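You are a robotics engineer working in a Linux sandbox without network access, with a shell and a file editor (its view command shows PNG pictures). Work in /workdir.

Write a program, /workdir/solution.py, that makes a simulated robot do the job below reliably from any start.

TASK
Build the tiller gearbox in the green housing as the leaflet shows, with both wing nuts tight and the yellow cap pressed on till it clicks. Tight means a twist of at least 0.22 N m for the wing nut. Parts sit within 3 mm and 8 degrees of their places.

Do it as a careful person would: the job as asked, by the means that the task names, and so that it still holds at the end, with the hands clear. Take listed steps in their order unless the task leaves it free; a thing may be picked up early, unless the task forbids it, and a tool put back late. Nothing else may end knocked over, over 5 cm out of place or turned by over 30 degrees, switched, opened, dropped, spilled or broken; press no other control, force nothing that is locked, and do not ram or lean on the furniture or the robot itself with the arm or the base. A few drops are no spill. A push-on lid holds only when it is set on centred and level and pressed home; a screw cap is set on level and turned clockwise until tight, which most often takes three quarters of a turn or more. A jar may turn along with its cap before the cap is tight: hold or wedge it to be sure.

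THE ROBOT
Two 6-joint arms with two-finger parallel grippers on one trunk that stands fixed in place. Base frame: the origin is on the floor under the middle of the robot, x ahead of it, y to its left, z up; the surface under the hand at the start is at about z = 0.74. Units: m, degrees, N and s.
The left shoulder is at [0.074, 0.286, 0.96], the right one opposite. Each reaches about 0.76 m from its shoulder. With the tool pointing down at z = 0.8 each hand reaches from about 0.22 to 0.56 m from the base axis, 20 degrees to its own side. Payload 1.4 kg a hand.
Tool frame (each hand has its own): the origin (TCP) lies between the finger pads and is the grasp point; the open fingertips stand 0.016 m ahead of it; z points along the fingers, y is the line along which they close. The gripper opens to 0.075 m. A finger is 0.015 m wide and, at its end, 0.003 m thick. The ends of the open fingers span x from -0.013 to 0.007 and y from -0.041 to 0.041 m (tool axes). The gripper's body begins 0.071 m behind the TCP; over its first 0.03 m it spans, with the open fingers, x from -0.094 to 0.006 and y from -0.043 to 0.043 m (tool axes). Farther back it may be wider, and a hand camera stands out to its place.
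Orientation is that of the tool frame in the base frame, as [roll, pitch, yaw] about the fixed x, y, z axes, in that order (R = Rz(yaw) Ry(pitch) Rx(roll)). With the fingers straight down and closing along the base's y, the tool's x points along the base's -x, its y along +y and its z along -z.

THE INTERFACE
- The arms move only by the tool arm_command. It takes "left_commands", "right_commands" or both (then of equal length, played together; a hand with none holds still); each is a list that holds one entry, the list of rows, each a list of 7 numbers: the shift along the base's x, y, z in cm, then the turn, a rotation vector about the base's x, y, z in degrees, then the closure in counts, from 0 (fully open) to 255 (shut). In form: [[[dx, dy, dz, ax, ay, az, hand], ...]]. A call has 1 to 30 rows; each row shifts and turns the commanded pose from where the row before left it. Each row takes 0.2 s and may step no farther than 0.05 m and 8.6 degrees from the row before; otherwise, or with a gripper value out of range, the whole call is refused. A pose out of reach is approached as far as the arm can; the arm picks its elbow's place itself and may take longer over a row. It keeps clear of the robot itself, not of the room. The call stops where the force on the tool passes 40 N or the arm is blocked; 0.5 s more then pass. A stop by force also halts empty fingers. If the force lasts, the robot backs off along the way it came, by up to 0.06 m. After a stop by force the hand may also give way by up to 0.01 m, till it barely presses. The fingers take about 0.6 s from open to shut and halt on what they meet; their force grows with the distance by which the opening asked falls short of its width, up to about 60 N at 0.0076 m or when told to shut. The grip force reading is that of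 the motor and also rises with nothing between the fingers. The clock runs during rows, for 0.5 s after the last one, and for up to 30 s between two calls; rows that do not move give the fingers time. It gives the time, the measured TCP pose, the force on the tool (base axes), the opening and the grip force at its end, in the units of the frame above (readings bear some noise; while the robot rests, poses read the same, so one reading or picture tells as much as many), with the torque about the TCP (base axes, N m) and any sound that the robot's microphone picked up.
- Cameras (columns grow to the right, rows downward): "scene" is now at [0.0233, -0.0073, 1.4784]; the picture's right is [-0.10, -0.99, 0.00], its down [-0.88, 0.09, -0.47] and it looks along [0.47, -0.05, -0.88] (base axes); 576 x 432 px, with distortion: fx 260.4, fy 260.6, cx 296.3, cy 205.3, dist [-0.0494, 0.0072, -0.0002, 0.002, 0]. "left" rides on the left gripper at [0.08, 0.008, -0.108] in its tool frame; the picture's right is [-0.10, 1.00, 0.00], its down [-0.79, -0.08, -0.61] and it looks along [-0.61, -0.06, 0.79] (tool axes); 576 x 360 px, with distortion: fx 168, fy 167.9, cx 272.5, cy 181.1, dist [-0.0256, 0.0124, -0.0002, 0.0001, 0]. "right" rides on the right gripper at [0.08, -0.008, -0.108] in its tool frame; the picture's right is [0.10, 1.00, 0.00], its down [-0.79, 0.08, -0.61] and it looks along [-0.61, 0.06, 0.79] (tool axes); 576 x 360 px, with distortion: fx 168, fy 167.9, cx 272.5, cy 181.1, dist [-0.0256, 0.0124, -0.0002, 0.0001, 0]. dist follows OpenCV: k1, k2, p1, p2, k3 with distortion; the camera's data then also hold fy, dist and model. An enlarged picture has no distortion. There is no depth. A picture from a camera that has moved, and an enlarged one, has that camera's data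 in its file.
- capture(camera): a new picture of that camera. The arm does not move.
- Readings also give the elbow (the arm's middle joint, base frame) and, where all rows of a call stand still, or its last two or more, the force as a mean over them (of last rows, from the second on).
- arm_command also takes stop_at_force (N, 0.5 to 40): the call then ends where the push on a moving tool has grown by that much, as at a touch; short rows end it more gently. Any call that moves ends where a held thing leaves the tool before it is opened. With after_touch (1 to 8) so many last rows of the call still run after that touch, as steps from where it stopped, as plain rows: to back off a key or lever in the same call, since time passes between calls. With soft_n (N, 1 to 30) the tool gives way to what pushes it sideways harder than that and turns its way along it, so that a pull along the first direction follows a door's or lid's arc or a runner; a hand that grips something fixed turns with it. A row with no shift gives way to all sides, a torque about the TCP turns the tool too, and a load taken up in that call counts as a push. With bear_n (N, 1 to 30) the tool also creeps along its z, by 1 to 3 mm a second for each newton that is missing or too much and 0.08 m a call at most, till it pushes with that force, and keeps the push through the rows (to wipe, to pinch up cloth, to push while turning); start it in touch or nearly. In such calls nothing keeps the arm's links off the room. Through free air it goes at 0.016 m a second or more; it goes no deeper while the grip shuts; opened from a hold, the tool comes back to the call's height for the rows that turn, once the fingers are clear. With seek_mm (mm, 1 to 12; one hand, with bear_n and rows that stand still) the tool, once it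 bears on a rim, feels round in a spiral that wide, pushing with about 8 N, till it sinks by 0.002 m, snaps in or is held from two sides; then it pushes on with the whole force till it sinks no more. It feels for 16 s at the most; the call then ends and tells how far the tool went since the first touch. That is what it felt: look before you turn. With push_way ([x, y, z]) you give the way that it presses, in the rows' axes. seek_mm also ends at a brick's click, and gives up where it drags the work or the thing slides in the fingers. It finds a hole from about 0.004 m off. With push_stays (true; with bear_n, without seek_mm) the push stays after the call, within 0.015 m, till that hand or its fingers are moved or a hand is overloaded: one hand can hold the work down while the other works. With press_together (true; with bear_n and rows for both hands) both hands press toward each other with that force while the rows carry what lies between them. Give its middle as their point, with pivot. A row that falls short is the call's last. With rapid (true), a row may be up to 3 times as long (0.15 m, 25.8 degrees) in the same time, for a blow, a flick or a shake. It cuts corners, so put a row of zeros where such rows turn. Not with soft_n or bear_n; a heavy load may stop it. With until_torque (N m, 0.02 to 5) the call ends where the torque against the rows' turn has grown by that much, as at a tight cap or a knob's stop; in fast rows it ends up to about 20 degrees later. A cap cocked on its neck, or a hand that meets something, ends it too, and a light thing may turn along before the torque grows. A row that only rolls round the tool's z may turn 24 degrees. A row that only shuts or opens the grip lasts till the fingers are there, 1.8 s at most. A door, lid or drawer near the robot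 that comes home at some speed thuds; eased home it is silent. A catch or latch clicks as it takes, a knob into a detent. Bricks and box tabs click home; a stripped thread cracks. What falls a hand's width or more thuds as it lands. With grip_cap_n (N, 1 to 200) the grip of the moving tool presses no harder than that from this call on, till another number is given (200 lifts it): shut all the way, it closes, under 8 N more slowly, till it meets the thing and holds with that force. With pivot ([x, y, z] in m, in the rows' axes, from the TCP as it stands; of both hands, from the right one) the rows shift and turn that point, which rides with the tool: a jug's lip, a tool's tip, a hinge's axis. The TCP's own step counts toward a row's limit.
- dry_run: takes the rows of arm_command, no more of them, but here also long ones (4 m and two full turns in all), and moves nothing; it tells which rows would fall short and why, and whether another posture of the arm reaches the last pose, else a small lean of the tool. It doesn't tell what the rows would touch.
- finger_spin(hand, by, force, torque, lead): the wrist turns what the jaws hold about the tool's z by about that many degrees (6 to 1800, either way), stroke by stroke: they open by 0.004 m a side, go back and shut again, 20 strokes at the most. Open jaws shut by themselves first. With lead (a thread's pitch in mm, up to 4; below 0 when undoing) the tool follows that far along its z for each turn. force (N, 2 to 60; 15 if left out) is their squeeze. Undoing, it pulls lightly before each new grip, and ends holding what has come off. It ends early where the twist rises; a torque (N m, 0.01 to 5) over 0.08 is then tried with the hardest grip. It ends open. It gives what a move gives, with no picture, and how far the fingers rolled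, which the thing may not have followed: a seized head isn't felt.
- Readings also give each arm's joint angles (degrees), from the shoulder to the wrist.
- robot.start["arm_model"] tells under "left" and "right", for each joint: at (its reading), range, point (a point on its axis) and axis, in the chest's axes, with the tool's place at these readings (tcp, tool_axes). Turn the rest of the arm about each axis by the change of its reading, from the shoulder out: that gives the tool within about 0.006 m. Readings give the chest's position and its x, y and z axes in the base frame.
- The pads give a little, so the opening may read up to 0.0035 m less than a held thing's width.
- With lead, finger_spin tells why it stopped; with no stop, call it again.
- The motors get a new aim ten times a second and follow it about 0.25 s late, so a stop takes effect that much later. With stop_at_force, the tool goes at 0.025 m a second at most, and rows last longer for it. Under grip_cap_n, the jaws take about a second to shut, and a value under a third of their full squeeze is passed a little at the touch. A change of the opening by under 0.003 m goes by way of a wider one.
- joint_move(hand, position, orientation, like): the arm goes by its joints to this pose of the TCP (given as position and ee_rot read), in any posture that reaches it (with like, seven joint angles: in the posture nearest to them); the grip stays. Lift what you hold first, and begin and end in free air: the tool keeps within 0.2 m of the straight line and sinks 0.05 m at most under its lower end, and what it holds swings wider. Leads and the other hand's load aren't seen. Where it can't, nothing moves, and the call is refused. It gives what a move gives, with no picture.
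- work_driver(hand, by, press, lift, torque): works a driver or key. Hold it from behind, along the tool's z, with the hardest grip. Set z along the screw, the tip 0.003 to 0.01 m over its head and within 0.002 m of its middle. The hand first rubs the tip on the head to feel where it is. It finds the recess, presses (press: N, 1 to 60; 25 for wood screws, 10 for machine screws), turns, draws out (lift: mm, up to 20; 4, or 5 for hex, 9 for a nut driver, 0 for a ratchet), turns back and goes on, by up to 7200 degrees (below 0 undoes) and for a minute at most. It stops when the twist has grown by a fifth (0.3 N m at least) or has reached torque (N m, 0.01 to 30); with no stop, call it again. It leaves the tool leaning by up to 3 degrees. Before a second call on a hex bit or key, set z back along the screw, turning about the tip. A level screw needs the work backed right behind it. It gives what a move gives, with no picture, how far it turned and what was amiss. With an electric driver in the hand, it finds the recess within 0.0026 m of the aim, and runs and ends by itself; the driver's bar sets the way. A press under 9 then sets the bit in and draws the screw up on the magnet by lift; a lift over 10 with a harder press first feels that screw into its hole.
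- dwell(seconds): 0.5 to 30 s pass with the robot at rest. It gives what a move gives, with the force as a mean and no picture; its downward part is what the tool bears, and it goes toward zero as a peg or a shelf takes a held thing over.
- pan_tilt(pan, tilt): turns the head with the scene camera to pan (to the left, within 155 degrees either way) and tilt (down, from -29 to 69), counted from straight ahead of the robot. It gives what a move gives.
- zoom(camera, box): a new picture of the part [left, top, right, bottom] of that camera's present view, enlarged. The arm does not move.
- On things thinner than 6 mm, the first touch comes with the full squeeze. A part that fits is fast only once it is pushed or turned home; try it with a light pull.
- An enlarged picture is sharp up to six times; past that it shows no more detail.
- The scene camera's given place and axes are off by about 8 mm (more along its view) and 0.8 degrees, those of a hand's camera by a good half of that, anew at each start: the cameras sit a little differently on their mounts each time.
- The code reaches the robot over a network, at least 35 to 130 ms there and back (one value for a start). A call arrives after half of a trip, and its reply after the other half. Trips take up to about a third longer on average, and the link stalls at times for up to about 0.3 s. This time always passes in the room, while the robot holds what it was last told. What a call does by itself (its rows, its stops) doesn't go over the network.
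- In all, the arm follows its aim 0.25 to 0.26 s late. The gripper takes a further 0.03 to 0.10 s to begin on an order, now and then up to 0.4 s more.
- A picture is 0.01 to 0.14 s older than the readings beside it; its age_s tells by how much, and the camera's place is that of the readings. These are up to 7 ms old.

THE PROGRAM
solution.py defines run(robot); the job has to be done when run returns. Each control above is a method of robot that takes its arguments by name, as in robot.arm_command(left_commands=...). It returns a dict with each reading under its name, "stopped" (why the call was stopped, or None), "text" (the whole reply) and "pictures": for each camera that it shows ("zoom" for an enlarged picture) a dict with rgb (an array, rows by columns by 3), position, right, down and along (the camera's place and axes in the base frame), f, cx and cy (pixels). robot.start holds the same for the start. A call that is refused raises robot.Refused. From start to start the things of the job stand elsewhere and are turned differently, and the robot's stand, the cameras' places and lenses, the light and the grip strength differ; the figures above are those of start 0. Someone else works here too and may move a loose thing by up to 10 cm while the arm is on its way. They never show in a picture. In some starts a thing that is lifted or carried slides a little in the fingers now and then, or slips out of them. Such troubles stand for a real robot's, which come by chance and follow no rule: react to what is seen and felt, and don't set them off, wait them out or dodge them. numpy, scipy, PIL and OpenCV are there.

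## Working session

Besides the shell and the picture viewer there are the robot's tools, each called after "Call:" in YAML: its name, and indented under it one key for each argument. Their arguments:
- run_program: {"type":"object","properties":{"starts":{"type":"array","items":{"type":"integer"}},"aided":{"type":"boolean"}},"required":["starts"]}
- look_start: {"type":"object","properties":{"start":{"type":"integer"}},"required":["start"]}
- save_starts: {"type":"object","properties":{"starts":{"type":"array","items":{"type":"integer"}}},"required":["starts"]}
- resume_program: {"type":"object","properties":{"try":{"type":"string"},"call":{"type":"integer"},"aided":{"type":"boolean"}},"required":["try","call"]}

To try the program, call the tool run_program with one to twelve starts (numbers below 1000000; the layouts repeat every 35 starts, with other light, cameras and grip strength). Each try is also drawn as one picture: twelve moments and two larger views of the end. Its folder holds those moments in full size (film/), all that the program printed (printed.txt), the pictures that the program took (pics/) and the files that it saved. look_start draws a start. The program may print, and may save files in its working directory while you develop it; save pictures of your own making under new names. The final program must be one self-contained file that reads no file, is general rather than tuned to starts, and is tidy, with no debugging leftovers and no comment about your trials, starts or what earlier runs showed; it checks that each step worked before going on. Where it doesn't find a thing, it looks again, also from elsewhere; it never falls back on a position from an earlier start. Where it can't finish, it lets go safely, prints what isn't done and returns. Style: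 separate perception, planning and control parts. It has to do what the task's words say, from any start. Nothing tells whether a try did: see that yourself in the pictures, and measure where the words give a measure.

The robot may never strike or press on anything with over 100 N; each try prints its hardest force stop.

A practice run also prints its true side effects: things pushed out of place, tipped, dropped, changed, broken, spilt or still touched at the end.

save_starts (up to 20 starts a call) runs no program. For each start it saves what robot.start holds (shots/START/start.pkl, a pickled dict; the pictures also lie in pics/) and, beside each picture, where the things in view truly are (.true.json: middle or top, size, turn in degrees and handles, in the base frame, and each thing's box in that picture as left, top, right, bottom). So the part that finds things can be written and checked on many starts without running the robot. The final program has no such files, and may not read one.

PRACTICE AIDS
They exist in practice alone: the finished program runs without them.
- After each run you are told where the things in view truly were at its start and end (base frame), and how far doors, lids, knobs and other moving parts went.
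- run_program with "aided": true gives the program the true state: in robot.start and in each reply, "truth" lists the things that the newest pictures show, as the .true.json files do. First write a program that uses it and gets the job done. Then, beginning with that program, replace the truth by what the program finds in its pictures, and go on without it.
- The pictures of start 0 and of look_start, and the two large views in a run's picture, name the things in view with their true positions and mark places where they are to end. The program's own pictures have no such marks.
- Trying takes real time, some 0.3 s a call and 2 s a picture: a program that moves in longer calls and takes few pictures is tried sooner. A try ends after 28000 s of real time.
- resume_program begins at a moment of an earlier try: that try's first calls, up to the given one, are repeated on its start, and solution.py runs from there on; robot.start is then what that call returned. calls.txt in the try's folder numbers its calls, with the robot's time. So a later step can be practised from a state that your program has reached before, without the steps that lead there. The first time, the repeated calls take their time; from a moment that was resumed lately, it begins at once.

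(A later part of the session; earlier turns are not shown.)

```bash
cd /workdir && cat src/i_handling.py
```

```text
# ======================================================================================
# Control: handling one part
# ======================================================================================

# Where to try a part that is held up: mm aside, the direction from the camera's line of sight, degrees of turn.
TAPS = [(0, 0, 0), (0, 0, 0), (1.5, 0, 0.6), (1.5, 180, -0.6), (3, 0, 0), (3, 180, 0), (1.5, 90, -0.6), (1.5, 270, 0.6),
        (0, 0, 1.2), (0, 0, -1.2), (4.5, 0, 0), (4.5, 180, 0)]


class Hand:
    """An arm at work on the bench, steered by its camera."""

    def __init__(self, arm, head, bench, planner):
        self.arm, self.head, self.bench, self.planner = arm, head, bench, planner
        self.part = self.held = self.hold = self.source = None
        self.aligned, self.depth_doubt, self.way_back = False, 0.0, []

    # ---------------------------------------------------------------- looking

    def fix(self, around=None):
        """Look at the housing and take from it where the tool truly is."""
        arm, housing = self.arm, self.bench.housing
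        wide = not self.aligned or self.part and self.part.kind in LARGE_KINDS
        view = arm.look(housing.middle if around is None else around, 0.2 if wide else 0.125)
        view.blockers += [(part.shape, part.T) for part in self.bench.loose if part is not self.part]
        view.blockers += [(self.part.shape, arm.T @ self.held)] if self.part else []
        shape, sigma = self.bench.assembly(), freedom(20, 8)
        fit = refine([view], shape, housing.T, sigma, (8, 5, 3, 2)) if self.aligned else Fit(housing.T)
        if fit.score < 0.55:
            guesses = [raised(turned_about(housing.T, housing.middle, turn(UP, a)), z)
                       for a in (-5, -2.5, 0, 2.5, 5) for z in (-0.02, 0, 0.02)]
            rough = locate(view, shape, guesses, 0.06, sigma, keep=5)
            fit = max(fit, refine([view], shape, rough.T, sigma, (10, 6, 4, 3, 2)), key=lambda f: f.score)
        LOG("fix", "%.2f" % fit.score, fit.count, (difference(fit.T, housing.T) * [1e3, 1e3, 1e3, 57, 57, 57]).round(1), (np.sqrt(np.diag(fit.doubt)) * [1e3, 1e3, 1e3, 57, 57, 57]).round(2))
        if fit.score < 0.4:
            raise Trouble("the hand's camera does not find the housing")
        arm.reconcile(housing.T, fit.T, shape.middle, fit.doubt)
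        self.aligned = True
        view.pose, view.blockers = arm.T @ arm.mount, [(Gripper(arm.opening), arm.T)]
        return view

    def sight(self, part, within):
        """Look for a loose part near its known pose, and bring that pose and the arm's into agreement; tells if it is plain to see."""
        kind, lean = part.kind, 1.5 if min(part.tilt, 180 - part.tilt) < 6 else 8
        view = self.bench.furnish(self.arm.look(part.middle, max(part.shape.reach + within, 0.03) * 1.5), [part])
        fit = follow_part(view.for_parts(), kind, part.T, within, freedom(8, (lean, lean, 10)))
        seen = kind.alike(fit.T, part.T)
        LOG("find", kind.name, "%.2f" % fit.score, fit.count, (difference(seen, part.T) * [1e3, 1e3, 1e3, 57, 57, 57]).round(1))
        if fit.score < 0.58 * kind.sure:
            raise Lost("the " + kind.name + " is not where it was seen")
        doubt = freedom((3, 3, 1.5), (2 * lean, 2 * lean, 30))
        if np.linalg.norm(seen[:2, 3] - part.T[:2, 3]) > 0.014 or angle_between(seen[:3, 2], part.T[:3, 2]) > 9:
            doubt *= [10, 10, 3, 10, 10, 10]
        part.T = self.arm.reconcile(part.T, seen, part.shape.middle, np.diag(doubt ** 2), depth_blur(view, kind, seen))
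        return fit.score > 1.2 * kind.sure

    def witness(self):
        """Let the scene camera tell where a large held part is, since that hides the housing from the hand."""
        arm, housing, shape, T = self.arm, self.bench.housing, self.part.shape, self.arm.T @ self.held
        view = self.head.look(housing.middle + 0.03 * UP, 0.14)
        view.blockers = [(Gripper(arm.opening), arm.T), (shape, T)]
        base = refine([view], self.bench.assembly(), housing.T, freedom(0.5, 0.02), (3, 2))
        view.pose = housing.T @ inv(base.T) @ view.pose
        fit = refine([view], shape, T, freedom(3, 1.5), (10, 6, 4, 3, 2), but=T)
        LOG("witness %.2f %.2f" % (base.score, fit.score), fit.count, (difference(base.T, housing.T)[:3] / MM).round(1), (difference(fit.T, T) * [1e3, 1e3, 1e3, 57, 57, 57]).round(1), (np.sqrt(np.diag(fit.doubt)) * [1e3, 1e3, 1e3, 57, 57, 57]).round(2))
        if fit.score > 0.3:
            arm.reconcile(fit.T, T, shape.middle, fit.doubt + np.diag(freedom(0.2, 0.1) ** 2))

    def inspect(self):
        """Measure how the part sits in the fingers, unless it is hidden; it may have slid, swung or turned between the pads."""
        arm, part, sigma = self.arm, self.part, freedom((3, 1, 3), (2, 6, 6))
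        if arm.opening < self.hold.width - 5 * MM:
            raise Trouble("the " + part.kind.name + " has slipped out of the fingers")
        view = arm.look(apply(arm.T @ self.held, part.shape.middle), part.shape.reach * 1.5 + 0.006)
        view.pose, view.blockers = arm.mount, [(Gripper(self.hold.width), np.eye(4))]
        whole = len(view.edges_of(part.shape, self.held)[0])
        view.blockers += [(thing.shape, inv(arm.T) @ thing.T) for thing in self.bench.things if thing is not part]
        if len(view.edges_of(part.shape, self.held)[0]) < 0.6 * whole:
            LOG("held part hidden", whole, len(view.edges_of(part.shape, self.held)[0]))
            return
        fit = follow_part(view, part.kind, self.held, 0.006, sigma)
        if fit.score < 0.47:
            step = min(np.degrees(5 * MM / part.shape.reach), 10)
            guesses = [turned_about(self.held, self.hold.pad, turn([0, 1, 0], k * step)) for k in range(-5, 6)]
            guesses += [self.held @ spun(spin) for spin in range(-45, 46, 10) if part.kind is NUT]
            wider = find_part(view, part.kind, guesses, 0.012, sigma, normal=None)
            fit = wider if wider.score > fit.score + 0.03 else fit
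        fit.T = part.kind.alike(fit.T, self.held)
        LOG("held", part.kind.name, "%.2f" % fit.score, fit.count, (difference(fit.T, self.held) * [1e3, 1e3, 1e3, 57, 57, 57]).round(1))
        if fit.score > 0.32:
            blur = depth_blur(view, part.kind, fit.T)
            moved = apply(fit.T, part.shape.middle) - apply(self.held, part.shape.middle)
            farther = unit(blur) * (moved @ unit(blur))
            self.depth_doubt += 2 * np.sum((moved - farther) ** 2)
            doubted = blur @ blur / (blur @ blur + self.depth_doubt)
            self.held, self.depth_doubt = shifted(fit.T, -doubted * farther), self.depth_doubt * doubted
            LOG("   farther %.1f doubted %.2f" % (moved @ unit(blur) / MM, doubted))

    # ---------------------------------------------------------------- moving

    def travel(self, goal, opening=None):
        """Go to a pose by a clear way, with the fingers at an opening if they are empty."""
        arm = self.arm
        path = self.planner.route(arm, goal, max(opening or 0, arm.opening), self.part, self.part and self.held)
        arm.closure = arm.closure if opening is None else closure_for(opening)
        arm.sag = arm.sag.clip(-0.01, 0.01)
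        arm.move(path + [goal])
        self.way_back = path[:-4:-1]

    def align(self):
        """Learn the arm's errors from looks at the housing in several postures."""
        middle, base = self.bench.housing.middle, self.arm.kinematics.base
        for yaw, pitch in ((45, 0), (0, 25), (-45, 10)):
            R = tool_rotation(heading(middle - base) + yaw * np.sign(base[1]), pitch)
            goal = pose(middle + 0.17 * UP + R[:, 0] * [0.03, 0.03, 0] - R[:, 2] * [0.13, 0.13, 0], R)
            self.travel(self.arm.true_pose(self.planner.lifted(self.arm, goal, 0)))
            self.fix()

    def park(self):
        if np.linalg.norm(self.arm.miss(self.arm.home, np.zeros(3))) > 0.04:
            self.travel(self.arm.home)

    def pick(self, transfer):
        """Take a part and lift it clear of what it stood on; returns False if it lies too unlike the plan for that."""
        arm, part, hold, grip = self.arm, transfer.part, transfer.hold, transfer.grip
        opening = self.planner.opening(part, part.T @ grip, hold)
        self.travel(backed(part.T @ grip, BACK_OFF), opening)
        planned = part.T
        plain = self.sight(part, 0.02)
        shift, angle = gap(part.T, planned)
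        if shift > 0.014 or angle > 9:
            return False
        if np.linalg.norm(arm.miss(backed(part.T @ grip, BACK_OFF), hold.pad)) > 7 * MM:
            arm.move([backed(part.T @ grip, BACK_OFF - 0.008)], 0.3)
            self.sight(part, 0.005)
        with contextlib.suppress(Short):
            arm.settle([backed(part.T @ grip, d) for d in (0.022, 0)], hold.pad, 1.3 * MM)
        if hold.scrapes:
            arm.lower(part.T @ grip, hold.pad, -5 * MM, 2.5 * MM)
        held = inv(arm.T) @ part.T
        if np.linalg.norm(arm.miss(part.T @ grip, hold.pad)) < 5 * MM:
            arm.follow([0])
        LOG("gripped %.1f of %.1f" % (arm.opening / MM, hold.width / MM))
        if not -4 * MM < arm.opening - hold.width < 2 * MM:
            self.back_off(opening)
            raise (Trouble if plain else Lost)("the fingers missed the " + part.kind.name)
        self.part, self.hold, self.source, self.depth_doubt = part, hold, part.T, (2.5 * MM) ** 2
        self.held = shifted(held, [0, -apply(held, hold.at)[1], 0])
        up = raised(arm.T, LIFT)
        for _ in range(2):
            with contextlib.suppress(Short):
                arm.move([up], 0.2)
                arm.learn(up, 0.6)
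            if arm.miss(up, hold.pad)[2] < 6 * MM:
                break
        if arm.miss(up, hold.pad)[2] > 0.7 * LIFT:
            self.part = None
            self.back_off(opening)
            raise Lost("the " + part.kind.name + " is stuck")
        self.inspect()
        return True

    def drag(self, transfer):
        """Draw a part over the table under the shut fingertips. It may turn on the way, so it is to be found anew."""
        arm, part, grip, tip = self.arm, transfer.part, transfer.grip, TIP_Z * MM * UP
        self.travel(raised(part.T @ grip, 0.02), 0)
        self.sight(part, 0.02)
        arm.settle([raised(part.T @ grip, 6 * MM)], tip, 1.5 * MM)
        left = arm.lower(part.T @ grip, tip, -9 * MM)
        arm.move([raised(T @ grip, left - 6 * MM) for T in (part.T, transfer.goal)], 0.1)
        arm.move([raised(transfer.goal @ grip, 0.025)], 0.25)
        part.T = transfer.goal
        self.sight(part, 0.02)
        self.bench.parts.remove(part)

    def back_off(self, opening):
        """Stop pressing, open the fingers and draw them back."""
        arm, here = self.arm, self.arm.T
        arm.sag = np.zeros(6)
        eased = arm.rows_through([here], 0.3)
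        arm.follow(eased + [opening] + arm.rows_through([backed(here, BACK_OFF)] * 2, 0.25, eased[-1]))

    def release(self):
        self.part.T, self.part = self.arm.T @ self.held, None
        self.back_off(self.hold.width + 7 * MM)

    def put_down(self, goal):
        """Lower the held part till it is borne, and let go of it."""
        arm, part = self.arm, self.part
        self.travel(raised(goal, LIFT) @ inv(self.held))
        arm.settle([raised(goal, 8 * MM) @ inv(self.held)], self.held[:3, 3], 2 * MM)
        arm.lower(goal @ inv(self.held), self.held[:3, 3], -8 * MM)
        self.release()
        part.T = goal if goal is self.source else come_to_rest(part.kind, part.T)

    def withdraw(self, as_it_came):
        """Get clear of whatever the hand was at, with the part if that is still in the fingers."""
        arm = self.arm
        if self.part:
            arm.send([0])
            if arm.opening < self.hold.width - 5 * MM:
                self.bench.parts.remove(self.part)
                self.part = None
        if as_it_came:
            arm.move(self.way_back if self.way_back and gap(arm.T, self.way_back[0])[0] < 0.06 else [raised(arm.T, 0.02)], 0.4)
        elif self.part:
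            arm.sag, out = np.zeros(6), way_out(arm.T, arm.opening)
            arm.move([out, arm.true_pose(self.planner.lifted(arm, out, min(arm.T[2, 3] + 0.05, TABLE_Z + 0.16)))], 0.25)
        elif hand_room(arm.T, arm.opening, self.bench.things) < 0.011:
            self.back_off(min(arm.opening + 7 * MM, 0.06))

    def scan(self, goal, point, doubtful):
        """Look at a place from close by, for doubtful finds and for new ones; returns those that stay in doubt."""
        self.travel(goal, 0.075)
        view = self.arm.look(point, 0.16)
        self.bench.confirm(view, doubtful)
        return doubtful + self.bench.detect([view])

    def meshed(self, seat, goal):
        """The goal with the held gear turned so that its teeth fall between those of the gear before it."""
        if seat.kind not in MESHES:
            return goal
        kind, there, here = MESHES[seat.kind]
        before, line = next(part for part in self.bench.parts if part.kind is kind), self.bench.housing.T
        wanted = 180 + 180 / here + spin_between(before.T, line) * there / here
        return goal @ spun(wrap(wanted + spin_between(goal, line), 360 / here))

    def bring(self, transfer):
        """Bring the held part over its seat; returns the goal, turned as the part and the hand need it."""
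        seat, goal = transfer.seat, transfer.goal
        if not seat.spins:
            goal = self.meshed(seat, goal @ spun(spin_between(goal, goal @ transfer.grip @ self.held)))
        self.travel(raised(goal, seat.travel + 0.011) @ inv(self.held))
        self.measure()
        return self.meshed(seat, goal)

    def measure(self):
        """Find anew where the held part is against the housing."""
        self.inspect()
        self.fix()
        if self.part.kind in LARGE_KINDS:
            self.witness()

    def aside(self, reach, angle):
        """A level shift by some mm, at an angle to the camera's line of sight to the held part."""
        sight = self.arm.T[:3, :3] @ (self.held[:3, 3] - self.arm.mount[:3, 3])
        return turn(UP, heading(sight) + angle) @ [reach * MM, 0, 0]

    def sound(self, seat, left):
        """Where the housing's face bears a small part, correct that part's distance from the camera by the height of it."""
        arm, lower = self.arm, left - seat.travel
        sight = unit(self.held[:3, 3] - arm.mount[:3, 3])
        slope = -(arm.T[:3, :3] @ sight)[2]
        if seat.kind not in (BUSH, DOWEL) or not -3 * MM < lower < 7 * MM:
            return False
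        gain = self.depth_doubt * slope / (self.depth_doubt * slope ** 2 + (0.7 * MM) ** 2)
        self.held, self.depth_doubt = shifted(self.held, gain * lower * sight), self.depth_doubt * (1 - gain * slope)
        LOG("sounded %.1f -> %.1f" % (lower / MM, gain * lower / MM))
        return abs(gain * lower) > 1.2 * MM

    def grope(self, goal, level):
        """Slide the held part in growing rings over the rim that bears it at a level; tells whether it has sunk in."""
        arm, point, tool = self.arm, self.held[:3, 3], goal @ inv(self.held)
        centre = arm.miss(tool, point) * [1, 1, 0] + (level - 6 * MM) * UP
        for radius in (3, 4.5, 6, 7.5):
            ring = [self.aside(radius, angle) for angle in range(0, 420, 24)] + [np.zeros(3)] * 2
            shakes = 0.7 * (-1) ** np.arange(len(ring))
            arm.follow([arm.aim_for(shifted(tool, centre + offset), shake) for offset, shake in zip(ring, shakes)] + [arm.aim_for(shifted(tool, centre))])
            miss = arm.miss(tool, point)
            LOG("grope", radius, (miss / MM).round(1), arm.force)
            if np.linalg.norm(miss[:2]) > 8 * MM:
                break
            if -miss[2] < level - 2.5 * MM:
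                self.held = inv(arm.T) @ shifted(arm.T @ self.held, miss * [1, 1, 0])
                return True
            centre += miss * [0.5, 0.5, 0]
        return False

    def feel_in(self, seat, goal):
        """Lower the held part till it may be let go. Where it is held up, feel for the hole, or lift it and try anew."""
        arm, level, taps = self.arm, seat.travel, 0
        ends = np.array([(-STUD_X, 0, 0), (STUD_X, 0, 0)] if seat.spins else [(0, 0, 0)]) * MM
        on_teeth = 0.014 if seat.kind in MESHES else 0
        for _ in range(12):
            reach, angle, spin = TAPS[taps]
            if level < on_teeth:
                reach, spin = 0, wrap(taps * 0.382, 1) * seat.kind.period
            target = shifted(goal, self.aside(reach, angle)) @ spun(spin)
            if level > seat.travel - 3 * MM:
                arm.settle([raised(target, max(level, seat.travel) + 3.5 * MM) @ inv(self.held)], apply(self.held, ends), 0.9 * MM)
            else:
                arm.place([raised(target, level + (6 if seat.spins else 3.5) * MM) @ inv(self.held)])
            if level > on_teeth:
                self.measure()
            left = arm.lower(target @ inv(self.held), self.held[:3, 3], 0.8 * MM)
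            if left > seat.drop + 2 * MM and self.sound(seat, left):
                continue
            while left > max(seat.drop, on_teeth) and self.grope(target, left):
                left = arm.lower(target @ inv(self.held), self.held[:3, 3], 0.8 * MM)
            if left < seat.drop + 2 * MM and np.linalg.norm(arm.miss(goal @ inv(self.held), self.held[:3, 3])[:2]) < 8 * MM:
                return
            level, taps = left if left > seat.drop else seat.travel, 1 if left < level - 4 * MM else taps + 1
            LOG("held up at %.1f" % (left / MM))
        raise Trouble("the " + seat.name + " does not go in")

    def check(self, part, seat, goal):
        """See whether a part that was let go sits on its seat; if that is not plain, look from elsewhere and take the best look."""
        def sits(fit, least, slack):
            off = difference(fit.T, goal) / slack
            return fit.score > least and np.linalg.norm(off[:2]) < 2.5 * MM and off[2] < 2.2 * MM and np.linalg.norm(off[3:5]) < 0.1

        middle, looks = apply(goal, part.shape.middle), []
        while len(looks) < 3 and not any(sits(fit, 0.37, 1) for fit, _ in looks):
            if looks:
                self.travel(self.planner.vantage(self.arm, middle))
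            view = self.fix(middle)
            view = self.bench.furnish(self.arm.look(middle, 0.07) if part.shape.reach < 0.03 else view, [part])
            view = view if part.shape.colour == "steel" else view.for_parts()
            fits = [fit_part([view], part.kind, raised(goal, z * MM), freedom((0.7, 0.7, 4), (2, 2, 6)), spans=(6, 4, 3, 2)) for z in (0, 4, 8)]
            looks.append((max(fits, key=lambda fit: fit.score), view))
            LOG("check %.2f" % looks[-1][0].score, looks[-1][0].count, (difference(looks[-1][0].T, goal) * [1e3, 1e3, 1e3, 57, 57, 57]).round(1))
        fit, view = max(looks, key=lambda look: look[0].score + sits(look[0], 0.37, 1))
        part.T = fit.T if fit.score > 0.3 else part.T
        if not sits(fit, 0.3, 1.35):
            raise Trouble("the " + seat.name + " is not on its seat")
        part.T, part.seat = small_wheel(view, fit.T) if part.kind is DOUBLE else fit.T, seat

    def press_home(self):
        """Press the held part down ever harder until it clicks."""
        arm, aim = self.arm, self.arm.aim
        for depth in np.arange(8, 57, 8) * MM:
            clicked = "snap" in arm.heard
            arm.follow([raised(aim, -depth)])
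            LOG("press", depth / MM, arm.force)
            if clicked:
                return
        raise Trouble("the " + self.part.kind.name + " does not click")

    def insert(self, transfer):
        """Set the held part on its seat, press it home if it needs that, and let go of it."""
        part, seat, goal = self.part, transfer.seat, self.bring(transfer)
        self.arm.heard = ""
        self.feel_in(seat, goal)
        if seat.kind is CAP:
            self.press_home()
        self.release()
        self.check(part, seat, goal)


class NutTurner:
    """Turns a wing nut down its stud, stroke by stroke. Angles run clockwise from where the hand sets the nut on."""

    REST, LEAD, TORQUE = 7.5 * MM, 1.25 * MM, 0.4

    def __init__(self, hand, transfer):
        self.hand, self.arm, self.transfer = hand, hand.arm, transfer
        self.nut, self.goal, self.long_end = transfer.part, transfer.goal, 187 if transfer.stroke == LONG_STROKE else 97
        self.angle = self.turned = self.height = 0.0

    @property
    def place(self):
        """The nut's pose on the stud if it had sunk as far as it has, but not turned."""
        return raised(self.goal, max(self.REST - self.LEAD * self.turned / 360, 0))

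    @property
    def hub_angle(self):
        """The hand's angle at which the fingers stand along the wings; a quarter turn from it they face their tips."""
        return (heading(inv(self.hand.held)[:3, 1]) - 90 + self.turned) % 180

    def tool(self, angle, rise=0.0):
        return raised(self.place, rise) @ spun(-angle) @ inv(self.hand.held)

    def swing(self, end, rise, first=(), most=20, **options):
        """After some first steps, swing the hand about the stud by `most` degrees a row; tells whether a twist stopped it."""
        arm = self.arm
        q = arm.solve(np.array([self.tool(angle) for angle in np.linspace(self.angle, end, 13)]))
        travel = np.degrees(np.abs(np.diff(np.nan_to_num(q), axis=0)).sum(0)) / [5, 5, 5, 7, 7, 20]
        angles = np.linspace(self.angle, end, 2 + int(max(*travel, abs(end - self.angle) / most)))
        stopped = arm.send([*first, *(arm.aim_for(self.tool(a, rise)) for a in angles[1:])], rapid=True, **options)["stopped"]
        self.angle = angles.mean() + spin_between(arm.T @ self.hand.held, self.goal @ spun(-angles.mean()))
        LOG("swing to %.0f: %.0f" % (end, self.angle), "turned %.0f" % self.turned, "w %.1f" % (arm.opening / MM), (arm.miss(self.tool(self.angle), self.hand.held[:3, 3]) / MM).round(1), arm.force, arm.torque)
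        if stopped and "torque" not in stopped:
            raise Trouble("the arm was stopped: " + stopped)
        return bool(stopped)

    def twist(self, end, opening, most=20, press=2.5 * MM):
        """Grip the nut and turn it; tells whether the torque stopped the hand, which goes by the first row that turns."""
        start = self.angle
        tight = self.swing(end, -press, [opening], most, until_torque=self.TORQUE)
        self.turned += self.angle - start
        return tight

    def look(self):
        """Correct the count of turns by how the wings stand; returns by how much the nut lagged, None if it is not seen."""
        expected, sigma = self.place @ spun(-self.turned), freedom((3, 3, 1.5), (2, 2, 10))
        view = self.hand.bench.furnish(self.arm.look(apply(expected, NUT.shape.middle), 0.035), [self.nut])
        fit = follow_part(view, NUT, expected, 0.005, sigma)
        if fit.score < 0.47:
            guesses = [expected @ spun(spin) for spin in np.arange(0, 180, 9)]
            fit = max(fit, find_part(view, NUT, guesses, 0.006, sigma, keep=5, normal=None), key=lambda f: f.score)
        lag = wrap(spin_between(expected, fit.T) - 60, 180) + 60
        LOG("   nut %.2f" % fit.score, ((fit.T[:3, 3] - self.goal[:3, 3]) / MM).round(1), "lag %.0f" % lag)
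        if fit.score < 0.27:
            return None
        self.turned, self.height = self.turned - lag, fit.T[2, 3] - self.goal[2, 3]
        self.nut.T = self.place @ spun(-self.turned)
        return lag

    def regrip(self):
        """Let go, and swing the open fingers back to the hub or the wings' tips; returns by how much the nut had lagged."""
        lagged, askew = 0.0, 0
        for _ in range(6):
            self.swing(self.hub_angle % 90 + askew, MM, [self.arm.aim_for(self.tool(self.angle, MM)), NUT_OPENING])
            if np.linalg.norm(self.arm.miss(self.tool(self.angle, MM), self.hand.held[:3, 3])) > 3 * MM:
                self.arm.settle([self.tool(self.angle, MM)], self.hand.held[:3, 3], 2 * MM)
            lag = self.look()
            lagged += lag or 0
            if lag is not None and abs(lag) < 9 and not askew:
                return lagged
            askew = 0 if lag is not None else askew + 10
        raise Lost("the wing nut is not on its stud")

    def start_thread(self):
        """Set the held nut on the stud and give it a first stroke; a light pull tells whether it has caught."""
        arm, hand, seat = self.arm, self.hand, self.transfer.seat
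        self.goal = hand.bring(self.transfer)
        for reach, angle, _ in TAPS:
            target = shifted(self.goal, hand.aside(reach, angle))
            arm.settle([raised(target, seat.travel + 3.5 * MM) @ inv(hand.held)], hand.held[:3, 3], 0.9 * MM)
            hand.measure()
            arm.lower(target @ inv(hand.held), hand.held[:3, 3], 2 * MM)
            self.angle = self.turned = 0.0
            cocked = self.twist(self.long_end, 0, 12, 5 * MM)
            low = arm.T[2, 3]
            arm.place([self.tool(self.angle, 0.012)])
            LOG("pull: rose %.1f" % ((arm.T[2, 3] - low) / MM), arm.force)
            if arm.T[2, 3] - low < 6 * MM and not cocked:
                self.nut.T, hand.part = self.place @ spun(-self.turned), None
                hand.held = inv(self.transfer.grip) @ spun(spin_between(inv(self.transfer.grip), hand.held))
                return
            self.swing(0, 0.012)
        raise Trouble("the " + seat.name + " does not catch on its thread")

    def come_back(self):
        """Bring the open hand to a nut that is on its stud already."""
        hand, sunk = self.hand, self.REST - np.clip(self.nut.T[2, 3] - self.goal[2, 3], 0, self.REST)
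        hand.held, self.turned = inv(self.transfer.grip), 180 * round(2 * sunk / self.LEAD) + spin_between(self.nut.T, self.goal)
        hand.travel(self.tool(0, BACK_OFF), NUT_OPENING)
        hand.fix()
        self.arm.settle([self.tool(0, rise) for rise in (0.025, MM)], hand.held[:3, 3], 1.5 * MM)

    def run_down(self):
        """Turn the nut on till it is snug, and then till it withstands a slow stroke with the full squeeze."""
        self.regrip()
        snug = False
        for _ in range(50):
            if not snug:
                by_hub = abs(wrap(self.angle - self.hub_angle, 180)) < 45
                snug = self.twist(self.long_end, 0) if by_hub else self.twist(97, 0.033)
                snug |= self.regrip() > 25
                continue
            stopped = self.twist(min(self.angle + 70, self.transfer.stroke), 0, 4)
            gripped = self.arm.opening > 0.012
            snug = gripped and stopped or self.regrip() > 20
            if gripped and snug:
                return
        raise Trouble("the wing nut does not go tight")

    def screw_on(self):
        """Fetch the nut, unless it is on its stud already, turn it tight, and see that it is down on the cover."""
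        hand, off = self.hand, difference(self.nut.T, self.goal)
        if np.linalg.norm(off[:2]) < 7 * MM and self.nut.tilt < 12:
            self.come_back()
        elif hand.pick(self.transfer):
            self.start_thread()
        else:
            return
        self.run_down()
        hand.back_off(NUT_OPENING)
        height = self.height
        self.look()
        if min(height, self.height) > 3.5 * MM:
            raise Trouble("the wing nut binds before it is down")
        self.nut.seat = self.transfer.seat
```

```bash
cd /workdir && cat src/g_planner.py src/c_seats.py
```

```text
# ======================================================================================
# Planning: grips and ways
# ======================================================================================

SPINS, PITCHES = np.arange(0, 360, 15.0), np.arange(-180, 180, 5.0)
BACK_OFF, LIFT, NUT_OPENING = 0.035, 0.03, 0.05
LONG_STROKE, SHORT_STROKE = 195, 120
# Points between a hand's camera and what its fingers hold.
SIGHT_LINE = np.linspace((0.07, 0, -0.092), (0.018, 0, -0.005), 12)


@functools.lru_cache(None)
def probes(opening_mm):
    return Gripper(opening_mm * MM).probes()


def hand_room(tools, opening, things, enough=0.012):
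    """How far the hand stays from things at each pose."""
    points, room = probes(round(opening / MM))
    gripper, robot = points[:, 0] < 0.01, Thing(ROBOT_MARGIN, pose(TABLE_Z * UP))
    return np.minimum(clearance(spread(tools, points), things, room, enough),
                      clearance(spread(tools, points[gripper][::2]), [robot], room[gripper][::2], enough))


def way_out(T, opening):
    """A pose, drawn back along the fingers as far as is needed for the hand to rise past the robot's plate."""
    for out in [T] + [backed(T, back) for back in np.arange(0.015, 0.15, 0.015)]:
        if hand_room(np.array([raised(out, z) for z in np.arange(0.02, 0.15, 0.01)]), opening, []).min() > 0.006:
            return out
    return T


@functools.lru_cache(None)
def own_costs(kind, hold):
    """For each pitch, the cost of a hold: high at the pads' edge, infinite where the fingers strike the part."""
    grips = hold.grips((hold.spins or (90,))[:1], PITCHES)[0]
    room = kind.shape.distance(spread(grips, probes(round(hold.opening / MM - 4))[0])).min(-1)
    x, _, z = np.moveaxis(spread(np.linalg.inv(grips), hold.line) / MM, -1, 0)
    inside = np.min([FRONT_X - x, TIP_Z - z, (x - np.interp(-z, -FINGER[:, 0], FINGER[:, 1])) / 1.37], axis=0).max(-1)
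    costs = hold.cost + (np.maximum(5.5 - inside, 0) / 1.2) ** 2 * (kind is not GASKET)
    return np.where((room > 0.6 * MM) & (PITCHES >= hold.pitches[0]) & (PITCHES <= hold.pitches[1]), costs, np.inf)


def on_table(kind, R, spot):
    """The pose of a part that touches the table with its middle over a spot."""
    height = -((kind.skin - kind.shape.middle) @ R[2]).min()
    return pose(np.r_[spot[:2], TABLE_Z + height] - R @ kind.shape.middle, R)


def come_to_rest(kind, T):
    """How a part will lie after it is let go on the table."""
    tilt = min((0, *kind.tilts), key=lambda tilt: abs(tilt - angle_between(T[:3, 2], UP)))
    axis = turn(UP, heading(T[:3, 2])) @ turn([0, 1, 0], tilt) @ UP
    return on_table(kind, swing(T[:3, 2], axis) @ T[:3, :3], apply(T, kind.shape.middle))


class Transfer:
    """One way to move a part: the arm, the hold, the grip in the part's frame and the part's pose at the end.

    stroke: by how many degrees the hand can turn the part clockwise from there. seat: None if it goes to the table.
    Without a hold, the part is dragged under the shut fingertips.
    """

    def __init__(self, part, arm, hold, grip, goal, cost, stroke):
        self.part, self.arm, self.hold, self.grip, self.goal = part, arm, hold, grip, goal
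        self.cost, self.stroke, self.seat = cost, stroke, None


class Planner:
    """Chooses grips and ways that the arms can reach and that keep clear of all on the bench."""

    def __init__(self, bench, arms):
        self.bench, self.arms = bench, arms
        self.whim, self.dice, self.rated = 0.0, np.random.default_rng(0), {}

    def others(self, part):
        return [thing for thing in self.bench.things + self.bench.walls if thing is not part]

    def rate(self, part, tools, opening, rise, drop=0.0, wanted=True):
        """The cost, for each arm, of holding a part with the tool at each pose and rising with it.

        It is high where the hand's camera would not see the part.
        A random share of `whim` is added, so that a step that has failed is tried in another way.
        """
        lean = np.degrees(np.arccos(np.clip(-tools[..., 2, 2], -1, 1)))
        chosen = (lean < 66) & (np.abs(tools[..., 2, 1]) < (0.72 if opening else 1)) & wanted
        tools, costs = tools[chosen], np.full((len(self.arms), *lean.shape), np.inf)
        poses = np.array([tools, backed(tools, BACK_OFF), raised(tools, rise)])
        slack = np.array([arm.kinematics.slack(arm.solve(poses)).min(0) for arm in self.arms])
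        rated = np.where(slack > 2.5, (np.maximum(20 - slack, 0) / 11) ** 2 + 2 * np.maximum(5 - slack, 0), np.inf)
        reached = np.isfinite(rated).any(0)
        room = hand_room(raised(poses[:, reached], drop), opening, self.others(part), 0.008).min(0) / MM
        rated[:, reached] += np.where(room > -1.5, 3 / (room.clip(0) + 1) + 5 * np.maximum(0.6 - room, 0), np.inf)
        sight = clearance(spread(raised(tools[reached], rise - 6 * MM), SIGHT_LINE), self.others(part), floor=0) / MM
        rated[:, reached] += np.clip(8 - sight, 0, 8) / 2
        costs[:, chosen] = rated + (lean[chosen] / 28) ** 2 + self.whim * self.dice.random(rated.shape) ** 0.3
        return costs

    def rate_spins(self, part, hold, goal, opening, rise, drop):
        """The costs of holding a part at its goal for all spins and pitches, remembered while one move is planned."""
        key = (part, *hold.at, *hold.pad, goal.tobytes(), opening)
        if key not in self.rated:
            self.rated[key] = self.rate(part, goal @ hold.grips(SPINS, PITCHES), opening, rise, drop)
        return self.rated[key]

    def transfers(self, part, T, goals, rise=LIFT, drop=0.0, any_spin=False, stroke=0, righting=()):
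        """For each goal that can be reached, the cheapest way to take a part there from the pose T.

        With any_spin the part may end turned about its axis. With a stroke, the open hand must be able to turn that far.
        """
        best = {}
        for hold in (*HOLDS[part.kind], *righting):
            if hold.cost and any(plan.cost < 3 + hold.cost for plan in best.values()):
                break
            # The first spin keeps the fingers level on a leaning part.
            spins = hold.spins or SPINS + (heading(T[2, :2]) if abs(T[2, 2]) < 0.99 else 0)
            grips, opening, own = hold.grips(spins, PITCHES), hold.opening, own_costs(part.kind, hold)
            picks = self.rate(part, T @ grips, opening, LIFT, wanted=np.isfinite(own)) + own
            free = any_spin and hold.axes[2, 2] == 1
            for k, goal in enumerate(goals if np.isfinite(picks).any() else ()):
                if free:
                    places = self.rate_spins(part, hold, goal, NUT_OPENING if stroke else opening, rise, drop)
                    places = np.max([np.roll(places, n, axis=1) for n in range(stroke // 15 + 1)], axis=0)
                    totals = picks[:, :, None] + places[:, None]
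                else:
                    totals = (picks + self.rate(part, goal @ grips, opening, rise, drop, np.isfinite(picks).any(0)))[:, :, None]
                arm, first, last, pitch = np.unravel_index(totals.argmin(), totals.shape)
                if totals.min() < (best[k].cost if k in best else np.inf):
                    end = goal @ spun(SPINS[last] - spins[first]) if free else goal
                    best[k] = Transfer(part, self.arms[arm], hold, grips[first, pitch], end, totals.min(), stroke)
        return sorted(best.values(), key=lambda plan: plan.cost)

    def to_seat(self, part, T, seat):
        """The best way to take a part from the pose T straight to its seat, or None."""
        goals = [self.bench.housing.T @ seat.T @ spun(spin) for spin in seat.spins or (0,)]
        plans = [plan for stroke in ((LONG_STROKE, SHORT_STROKE) if seat.kind is NUT else (0,))
                 for plan in self.transfers(part, T, goals, seat.travel + 0.012, seat.drop, seat.spins is None, stroke)]
        for plan in plans:
            plan.seat, plan.cost = seat, plan.cost + 5 * (plan.stroke == SHORT_STROKE)
        return min(plans, key=lambda plan: plan.cost, default=None)

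    def free_spots(self, part):
        """A few roomy places on the table that both arms, or one of them, reach with ease."""
        grid = apply(self.bench.housing.T, [(x, y, 0.005) for x in np.arange(-0.45, 0.46, 0.02) for y in np.arange(-0.18, 0.15, 0.02)])
        room = clearance(grid[:, None], self.others(part), enough=0.15, floor=0) - part.shape.extent.min()
        crowding = np.where((room > 0.014) & (grid[:, 0] > 0.2), 0.06 / room.clip(0.01), np.inf)
        strain = np.array([((np.linalg.norm((grid - arm.kinematics.base)[:, :2], axis=1) - 0.33) / 0.1) ** 2 for arm in self.arms])
        spots = []
        for costs in (strain.max(0), *strain, strain.max(0)):
            costs = costs + crowding + sum(9.0 * (np.linalg.norm(grid - spot, axis=1) < 0.07) for spot in spots)
            spots += [grid[costs.argmin()]] if np.isfinite(costs.min()) else []
        return spots

    def to_table(self, part, R, any_spin):
        """Ways to put a part down on a free spot, with the attitude R turned to any heading."""
        kind, level = part.kind, abs(R[2, 2]) > 0.99
        headings = [0] if level and any_spin else np.arange(0, 360, 30)
        goals = [on_table(kind, turn(UP, angle) @ R, spot) for spot in self.free_spots(part) for angle in headings]
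        goals = [T for T in goals if clearance(apply(T, kind.skin), self.others(part), floor=0) > 0.008]
        return self.transfers(part, part.T, goals, any_spin=any_spin, righting=RIGHTING_HOLDS.get(kind, ()) if part.tilt > 70 else ())

    def steps_aside(self, part):
        """Ways to put a part down so that it is easier to take: upright, else nearer to that, else as it lies."""
        kind = part.kind
        if part.tilt < 30:
            yield self.to_table(part, np.eye(3), kind.period < 90)
        for tilt in (0, *kind.releases):
            if min(tilt, 70) + 8 < part.tilt < tilt + 110:
                yield self.to_table(part, turn([0, 1, 0], tilt) @ turn(UP, np.copysign(90, part.T[2, 1])), kind is not NUT or not tilt)
        if part.tilt > 30:
            yield self.to_table(part, come_to_rest(kind, part.T)[:3, :3], False)

    def by_way_of_table(self, part, seat):
        """The best first step for a part that has to be put down on its way, with the cost of the whole way."""
        best = None
        for rank, steps in enumerate(self.steps_aside(part)):
            for step in steps[:30]:
                if best and step.cost + 4 > best.cost:
                    break
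                then = self.to_seat(part, come_to_rest(part.kind, step.goal), seat)
                step.cost += 2 + then.cost if then else 50 + 20 * rank
                best = step if not best or step.cost < best.cost else best
                if then and then.cost < 4:
                    return best
        return best

    def by_dragging(self, part):
        """The best way to draw a part that no hand can take over the table to where one can, or None."""
        line = part.middle + np.outer(np.arange(0, 0.06, MM), UP)
        top = line[clearance(line[:, None], [part], floor=0) < 6.5 * MM][-1] - 2 * MM * UP
        leaning = np.array([pose(top, tool_rotation(yaw, lean)) for yaw in range(0, 360, 6) for lean in range(0, 66, 4)])
        tools = (leaning[:, None] @ np.array([spun(spin) for spin in SPINS]) @ pose(-TIP_Z * MM * UP)).reshape(-1, 4, 4)
        costs, plans = self.rate(None, tools, 0, 0.02), []
        best = np.argsort(costs.min(0))[:200]
        for way, length in itertools.product(range(0, 360, 30), (0.05, 0.08, 0.12)):
            steps = np.linspace(0, turn(UP, way)[0] * length, 9)
            goal, swept = shifted(part.T, steps[-1]), apply(part.T, part.kind.skin) + steps[:, None]
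            if clearance(swept + 4 * MM * UP, self.others(part)).min() > 3 * MM:
                totals = costs[:, best] + np.max([self.rate(part, pose(step) @ tools[best], 0, 0.02) for step in steps[2::2]], axis=0)
                arm, k = np.unravel_index(totals.argmin(), totals.shape)
                for then in self.transfers(part, goal, [goal]) if np.isfinite(totals.min()) else ():
                    cost = totals.min() + then.cost / 2 + 30 * length
                    plans.append(Transfer(part, self.arms[arm], None, inv(part.T) @ tools[best[k]], goal, cost, 0))
        return min(plans, key=lambda plan: plan.cost, default=None)

    def next_move(self, seat):
        """What to move next so that a seat gets filled: its part, or else something in that part's way; or None."""
        parts, self.rated = [part for part in self.bench.loose if part.kind is seat.kind], {}
        parts = list(filter(self.bench.on_housing, parts)) or parts
        plans = list(filter(None, (self.to_seat(part, part.T, seat) for part in parts)))
        if all(plan.cost > 7 for plan in plans) and seat.kind is not GASKET:
            plans += filter(None, (self.by_way_of_table(part, seat) for part in parts))
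        for part in parts if not plans else ():
            plans += filter(None, [part.kind in SMALL_KINDS and self.by_dragging(part)])
            for other in self.bench.loose:
                if other.kind not in (seat.kind, GASKET) and clearance(part.middle[None], [other], enough=0.06, floor=0) < 0.06:
                    plans += next(filter(None, self.steps_aside(other)), [])[:1]
        return min(plans, key=lambda plan: plan.cost, default=None)

    def resting_place(self, arm, part, held, source):
        """Where a part can be put down as it sits in the hand: where it came from, or on a free spot."""
        kind, angles = part.kind, np.arange(0, 360, 30)
        tilt = kind.tilts[0] if kind in MESHES else 0
        goals = [on_table(kind, turn(UP, a) @ turn([0, 1, 0], tilt) @ turn(UP, spin), spot)
                 for spot in self.free_spots(part) for a in angles for spin in (angles if tilt else [0])]
        goals = [T for T in goals if clearance(apply(T, kind.skin), self.others(part), floor=0) > 0.008]
        if kind in LARGE_KINDS or not goals:
            return source
        costs = self.rate(part, np.array(goals) @ inv(held), arm.opening + 8 * MM, LIFT, 2 * MM)[self.arms.index(arm)]
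        return goals[costs.argmin()] if np.isfinite(costs.min()) else source

    def viewpoints(self, point, distance):
        """Tool poses from which a hand's camera looks down on a point past the fingers, and their costs for each arm."""
        sight, mount = turn([0, 1, 0], -16) @ UP, self.arms[0].mount[:3, 3]
        rotations = [tool_rotation(yaw, pitch) for yaw in np.arange(0, 360, 30) for pitch in (-15, 0, 15, 30)]
        tools = np.array([pose(point - R @ (distance * sight + mount), R) for R in rotations])
        return tools, self.rate(None, tools, 0.075, 0) + [(angle_between(R @ sight, -UP) / 15) ** 2 for R in rotations]

    def lookout(self, point):
        """An arm, and a pose from which it overlooks the table round a point; None if there is none."""
        tools, costs = self.viewpoints(point, 0.29)
        arm, k = np.unravel_index(costs.argmin(), costs.shape)
        return (self.arms[arm], tools[k]) if np.isfinite(costs.min()) else None

    def vantage(self, arm, point):
        """A pose from which an arm sees a point close by, and from another side than now."""
        tools, costs = self.viewpoints(point, 0.2)
        turned = np.array([angle_between(T[:3, 0], arm.T[:3, 0]) for T in tools])
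        return tools[(costs[self.arms.index(arm)] + 20 * (turned < 45) + 2 * self.dice.random(len(tools))).argmin()]

    def opening(self, part, tool, hold):
        """The widest useful opening with which the fingers get round a hold."""
        narrow = hand_room(tool, hold.opening, self.others(part), 0.003)
        for opening in np.arange(hold.width + 18 * MM, hold.opening, -4 * MM):
            if hand_room(tool, opening, self.others(part), 0.003) > narrow - 0.3 * MM:
                return opening
        return hold.opening

    def lifted(self, arm, T, z):
        """Joint angles for the pose T brought up to a height, and drawn toward the shoulder or tilted if need be."""
        T = raised(T, max(z - T[2, 3], 0))
        inward = unit((arm.kinematics.base - T[:3, 3]) * [1, 1, 0])
        options = arm.solve(np.array([shifted(T, inward * d) for d in np.arange(0, 0.15, 0.01)]))
        best = np.argmax(np.minimum(arm.kinematics.slack(options), 5) - 0.6 * np.arange(len(options)))
        return arm.kinematics.limited(options[best], 2.5)

    def route(self, arm, goal, opening, part=None, held=None):
        """Poses that lead the tool to a goal: out, up, across by the joints, down and in. `held` is the part's pose in the hand."""
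        here, things = arm.T, self.others(part)
        start, end = way_out(here, opening), way_out(goal, opening)
        best = None
        for z in min(start[2, 3], end[2, 3]) + np.arange(0.01 * self.whim, 0.26, 0.02):
            ends = np.array([self.lifted(arm, T, z) for T in (start, end)])
            if np.isnan(ends).any():
                continue
            rows = 1 + int(max(np.degrees(np.abs(ends[1] - ends[0])).max() / 6, gap(*arm.true_pose(ends))[0] / 0.03))
            across = arm.true_pose(np.linspace(*ends, 3 * rows + 1))
            room = hand_room(across, opening, things, 0.016).min()
            if held is not None:
                room = min(room, clearance(spread(across @ held, part.kind.skin), things, enough=0.016).min())
            if best is None or room > best[0] + MM:
                best = room, across
            if room > 0.015:
                break
        if best is None or best[0] < 0.002:
            raise Trouble("there is no clear way")
        return [start] * (start is not here) + [*best[1][::3], end] + [goal] * (end is not goal)


class Hold:
    """A place where the fingers can take a part, in mm. They close square to the z of `axes` in the part's frame.

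    at: the point between the pads. span: how far the touched line runs from there along that z, to both sides.
    pad: how far toward the camera, and how far behind the fingertips, that point lies.
    spins: the headings that the hand may have about that z; any, if empty. spare: the least gap to each open finger.
    scrapes: the part lies so low that the fingertips have to close along the table.
    """

    def __init__(self, at, width, span, pad, spins=(), cost=0.0, pitches=(-180, 180), axes=np.eye(3), spare=3.5, scrapes=False):
        self.at, self.width, self.spins, self.cost = np.array(at) * MM, width * MM, tuple(spins), cost
        self.opening, self.scrapes = (width + 2 * spare) * MM, scrapes
        self.pad, self.pitches, self.axes = np.array([pad[0], 0, TIP_Z - pad[1]]) * MM, pitches, axes
        self.line = self.at + np.outer(np.linspace(-span, span, 7) * MM, axes[:, 2])

    def grips(self, spins, pitches):
        """The tool's pose in the part's frame for each spin and pitch."""
        about = np.array([pose(self.at, self.axes @ turn(UP, spin)) for spin in spins])
        return about[:, None] @ np.array([pose(rotation=tool_rotation(0, pitch)) for pitch in pitches]) @ pose(-self.pad)


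def tip_holds(z, width, span, cost=0.0, **limits):
    """Holds near the ends of the fingers: in the middle, deeper, and toward either corner for a pitched hand."""
    pads = (((0, 3.5), 0), ((-1, 6), 0.2), ((3, 3.5), 0.3), ((-3, 3.5), 0.3), ((-3.5, 2.5), 0.4), ((-3, 8), 0.4))
    return [Hold((0, 0, z), width, span, pad, cost=cost + extra, **limits) for pad, extra in pads]


ALONG_WINGS = np.array([0, 180, 15, 195, -15, 165])
ASKEW_TO_WINGS = np.array([30, 210, -30, 150, 48, 228, -48, 132])
HOLDS = {
    BUSH: tip_holds(18, 25.6, 3) + [Hold((0, 0, 5), 17.7, 3.8, pad, cost=1.0) for pad in ((2.5, 6), (-3, 7))],
    PINION: [Hold((0, 0, 66), 11.9, 11, (-3, 10)), *tip_holds(56, 11.9, 11, 1.0)[1:4]],
    DOUBLE: [Hold((0, 0, 55), 11.9, 6.5, (-2, 7))] + tip_holds(55, 11.9, 6.5, 0.6)[2:4],
    OUTPUT: [Hold((0, 0, 73), 11.9, 11, (-3, 10))],
    DOWEL: tip_holds(18, 10, 4) + tip_holds(12, 23.8, 2.5, 1.0, spins=(0, 180), axes=turn([1, 0, 0], 90))[:1],
    GASKET: [Hold((x, y, 0.7), 8.9, 0.7, (-0.5, behind), (0, 180), cost, scrapes=behind < 1) for behind, cost, places in
             ((3.5, 0, (-28, -21, 21, 28)), (3.5, 2, (-40, 40)), (0.4, 3, (-40, -21, 21, 40))) for x in places for y in (44.45, -44.45)],
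    COVER: [Hold((SHAFT_X[1], 0, 35), 27.6, 7, (-2, 7))],
    NUT: [*tip_holds(6.5, 16, 4, spins=ALONG_WINGS)[:4],
          *(Hold((0, 0, 12.7), 37.2, 1, pad, ALONG_WINGS + 90, 1.5, (-25, 50)) for pad in ((-2.5, 8), (0, 5.5))),
          *tip_holds(6.5, 16, 4, 4.0, spins=ASKEW_TO_WINGS, spare=8.5)[:4]],
    CAP: tip_holds(6.5, 34, 4),
}
# Holds that serve only to stand a part up on the table.
RIGHTING_HOLDS = {
    DOUBLE: tip_holds(25, 62.5, 5, 1.0)[1::4],
    OUTPUT: tip_holds(39, 66.5, 5, 1.0)[1::4],
    NUT: [*tip_holds(12.7, 37.2, 1, 4.5, spins=(90, 270)),
          *(Hold((0, 6 * s, 5.45), 10.9, 2, (0.7, 3.5), (0, 180), 0.0, (-25, 25), turn([1, 0, 0], -90 * s), 3) for s in (1, -1))],
}


class Seat:
    """Where a part belongs, in the housing's frame in mm.

    entry: the height of the part's origin at which it first meets the gearbox. drop: how far above its seat it
    may be let go. spins: the turns about its axis that it may have there; any, if None.
    """

    def __init__(self, name, kind, at, entry, drop, spins=None):
        self.name, self.kind, self.spins = name, kind, spins
        self.T, self.travel, self.drop = pose(np.array(at) * MM), (entry - at[2]) * MM, drop * MM


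# For a gear: the gear that drives it, and the teeth of the two wheels that meet.
MESHES = {DOUBLE: (PINION, 12, 30), OUTPUT: (DOUBLE, 14, 32)}
COVER_Z = RIM_Z + GASKET_THICKNESS - 0.3
SEATS = [Seat(name + " bush", BUSH, (x, 0, 15.3), BOSS_Z, 4) for name, x in zip(("input", "middle", "output"), SHAFT_X)]
SEATS += [Seat(kind.name, kind, (x, 0, 17.3), 37, 2.5) for kind, x in zip((PINION, DOUBLE, OUTPUT), SHAFT_X)]
SEATS += [Seat(name + " dowel", DOWEL, (0, y, 34.5), RIM_Z, 3.5) for name, y in (("far", DOWEL_Y), ("near", -DOWEL_Y))]
SEATS += [Seat("gasket", GASKET, (0, 0, RIM_Z), STUD_Z, 6, (0, 180)), Seat("cover", COVER, (0, 0, COVER_Z), 88, 2.5, (0,))]
SEATS += [Seat(name + " wing nut", NUT, (x, 0, COVER_Z + 23), STUD_Z, 0) for name, x in (("left", -STUD_X), ("right", STUD_X))]
SEATS += [Seat("cap", CAP, (SHAFT_X[1], 0, COVER_Z + 34), COVER_Z + 43, 4.5)]
```

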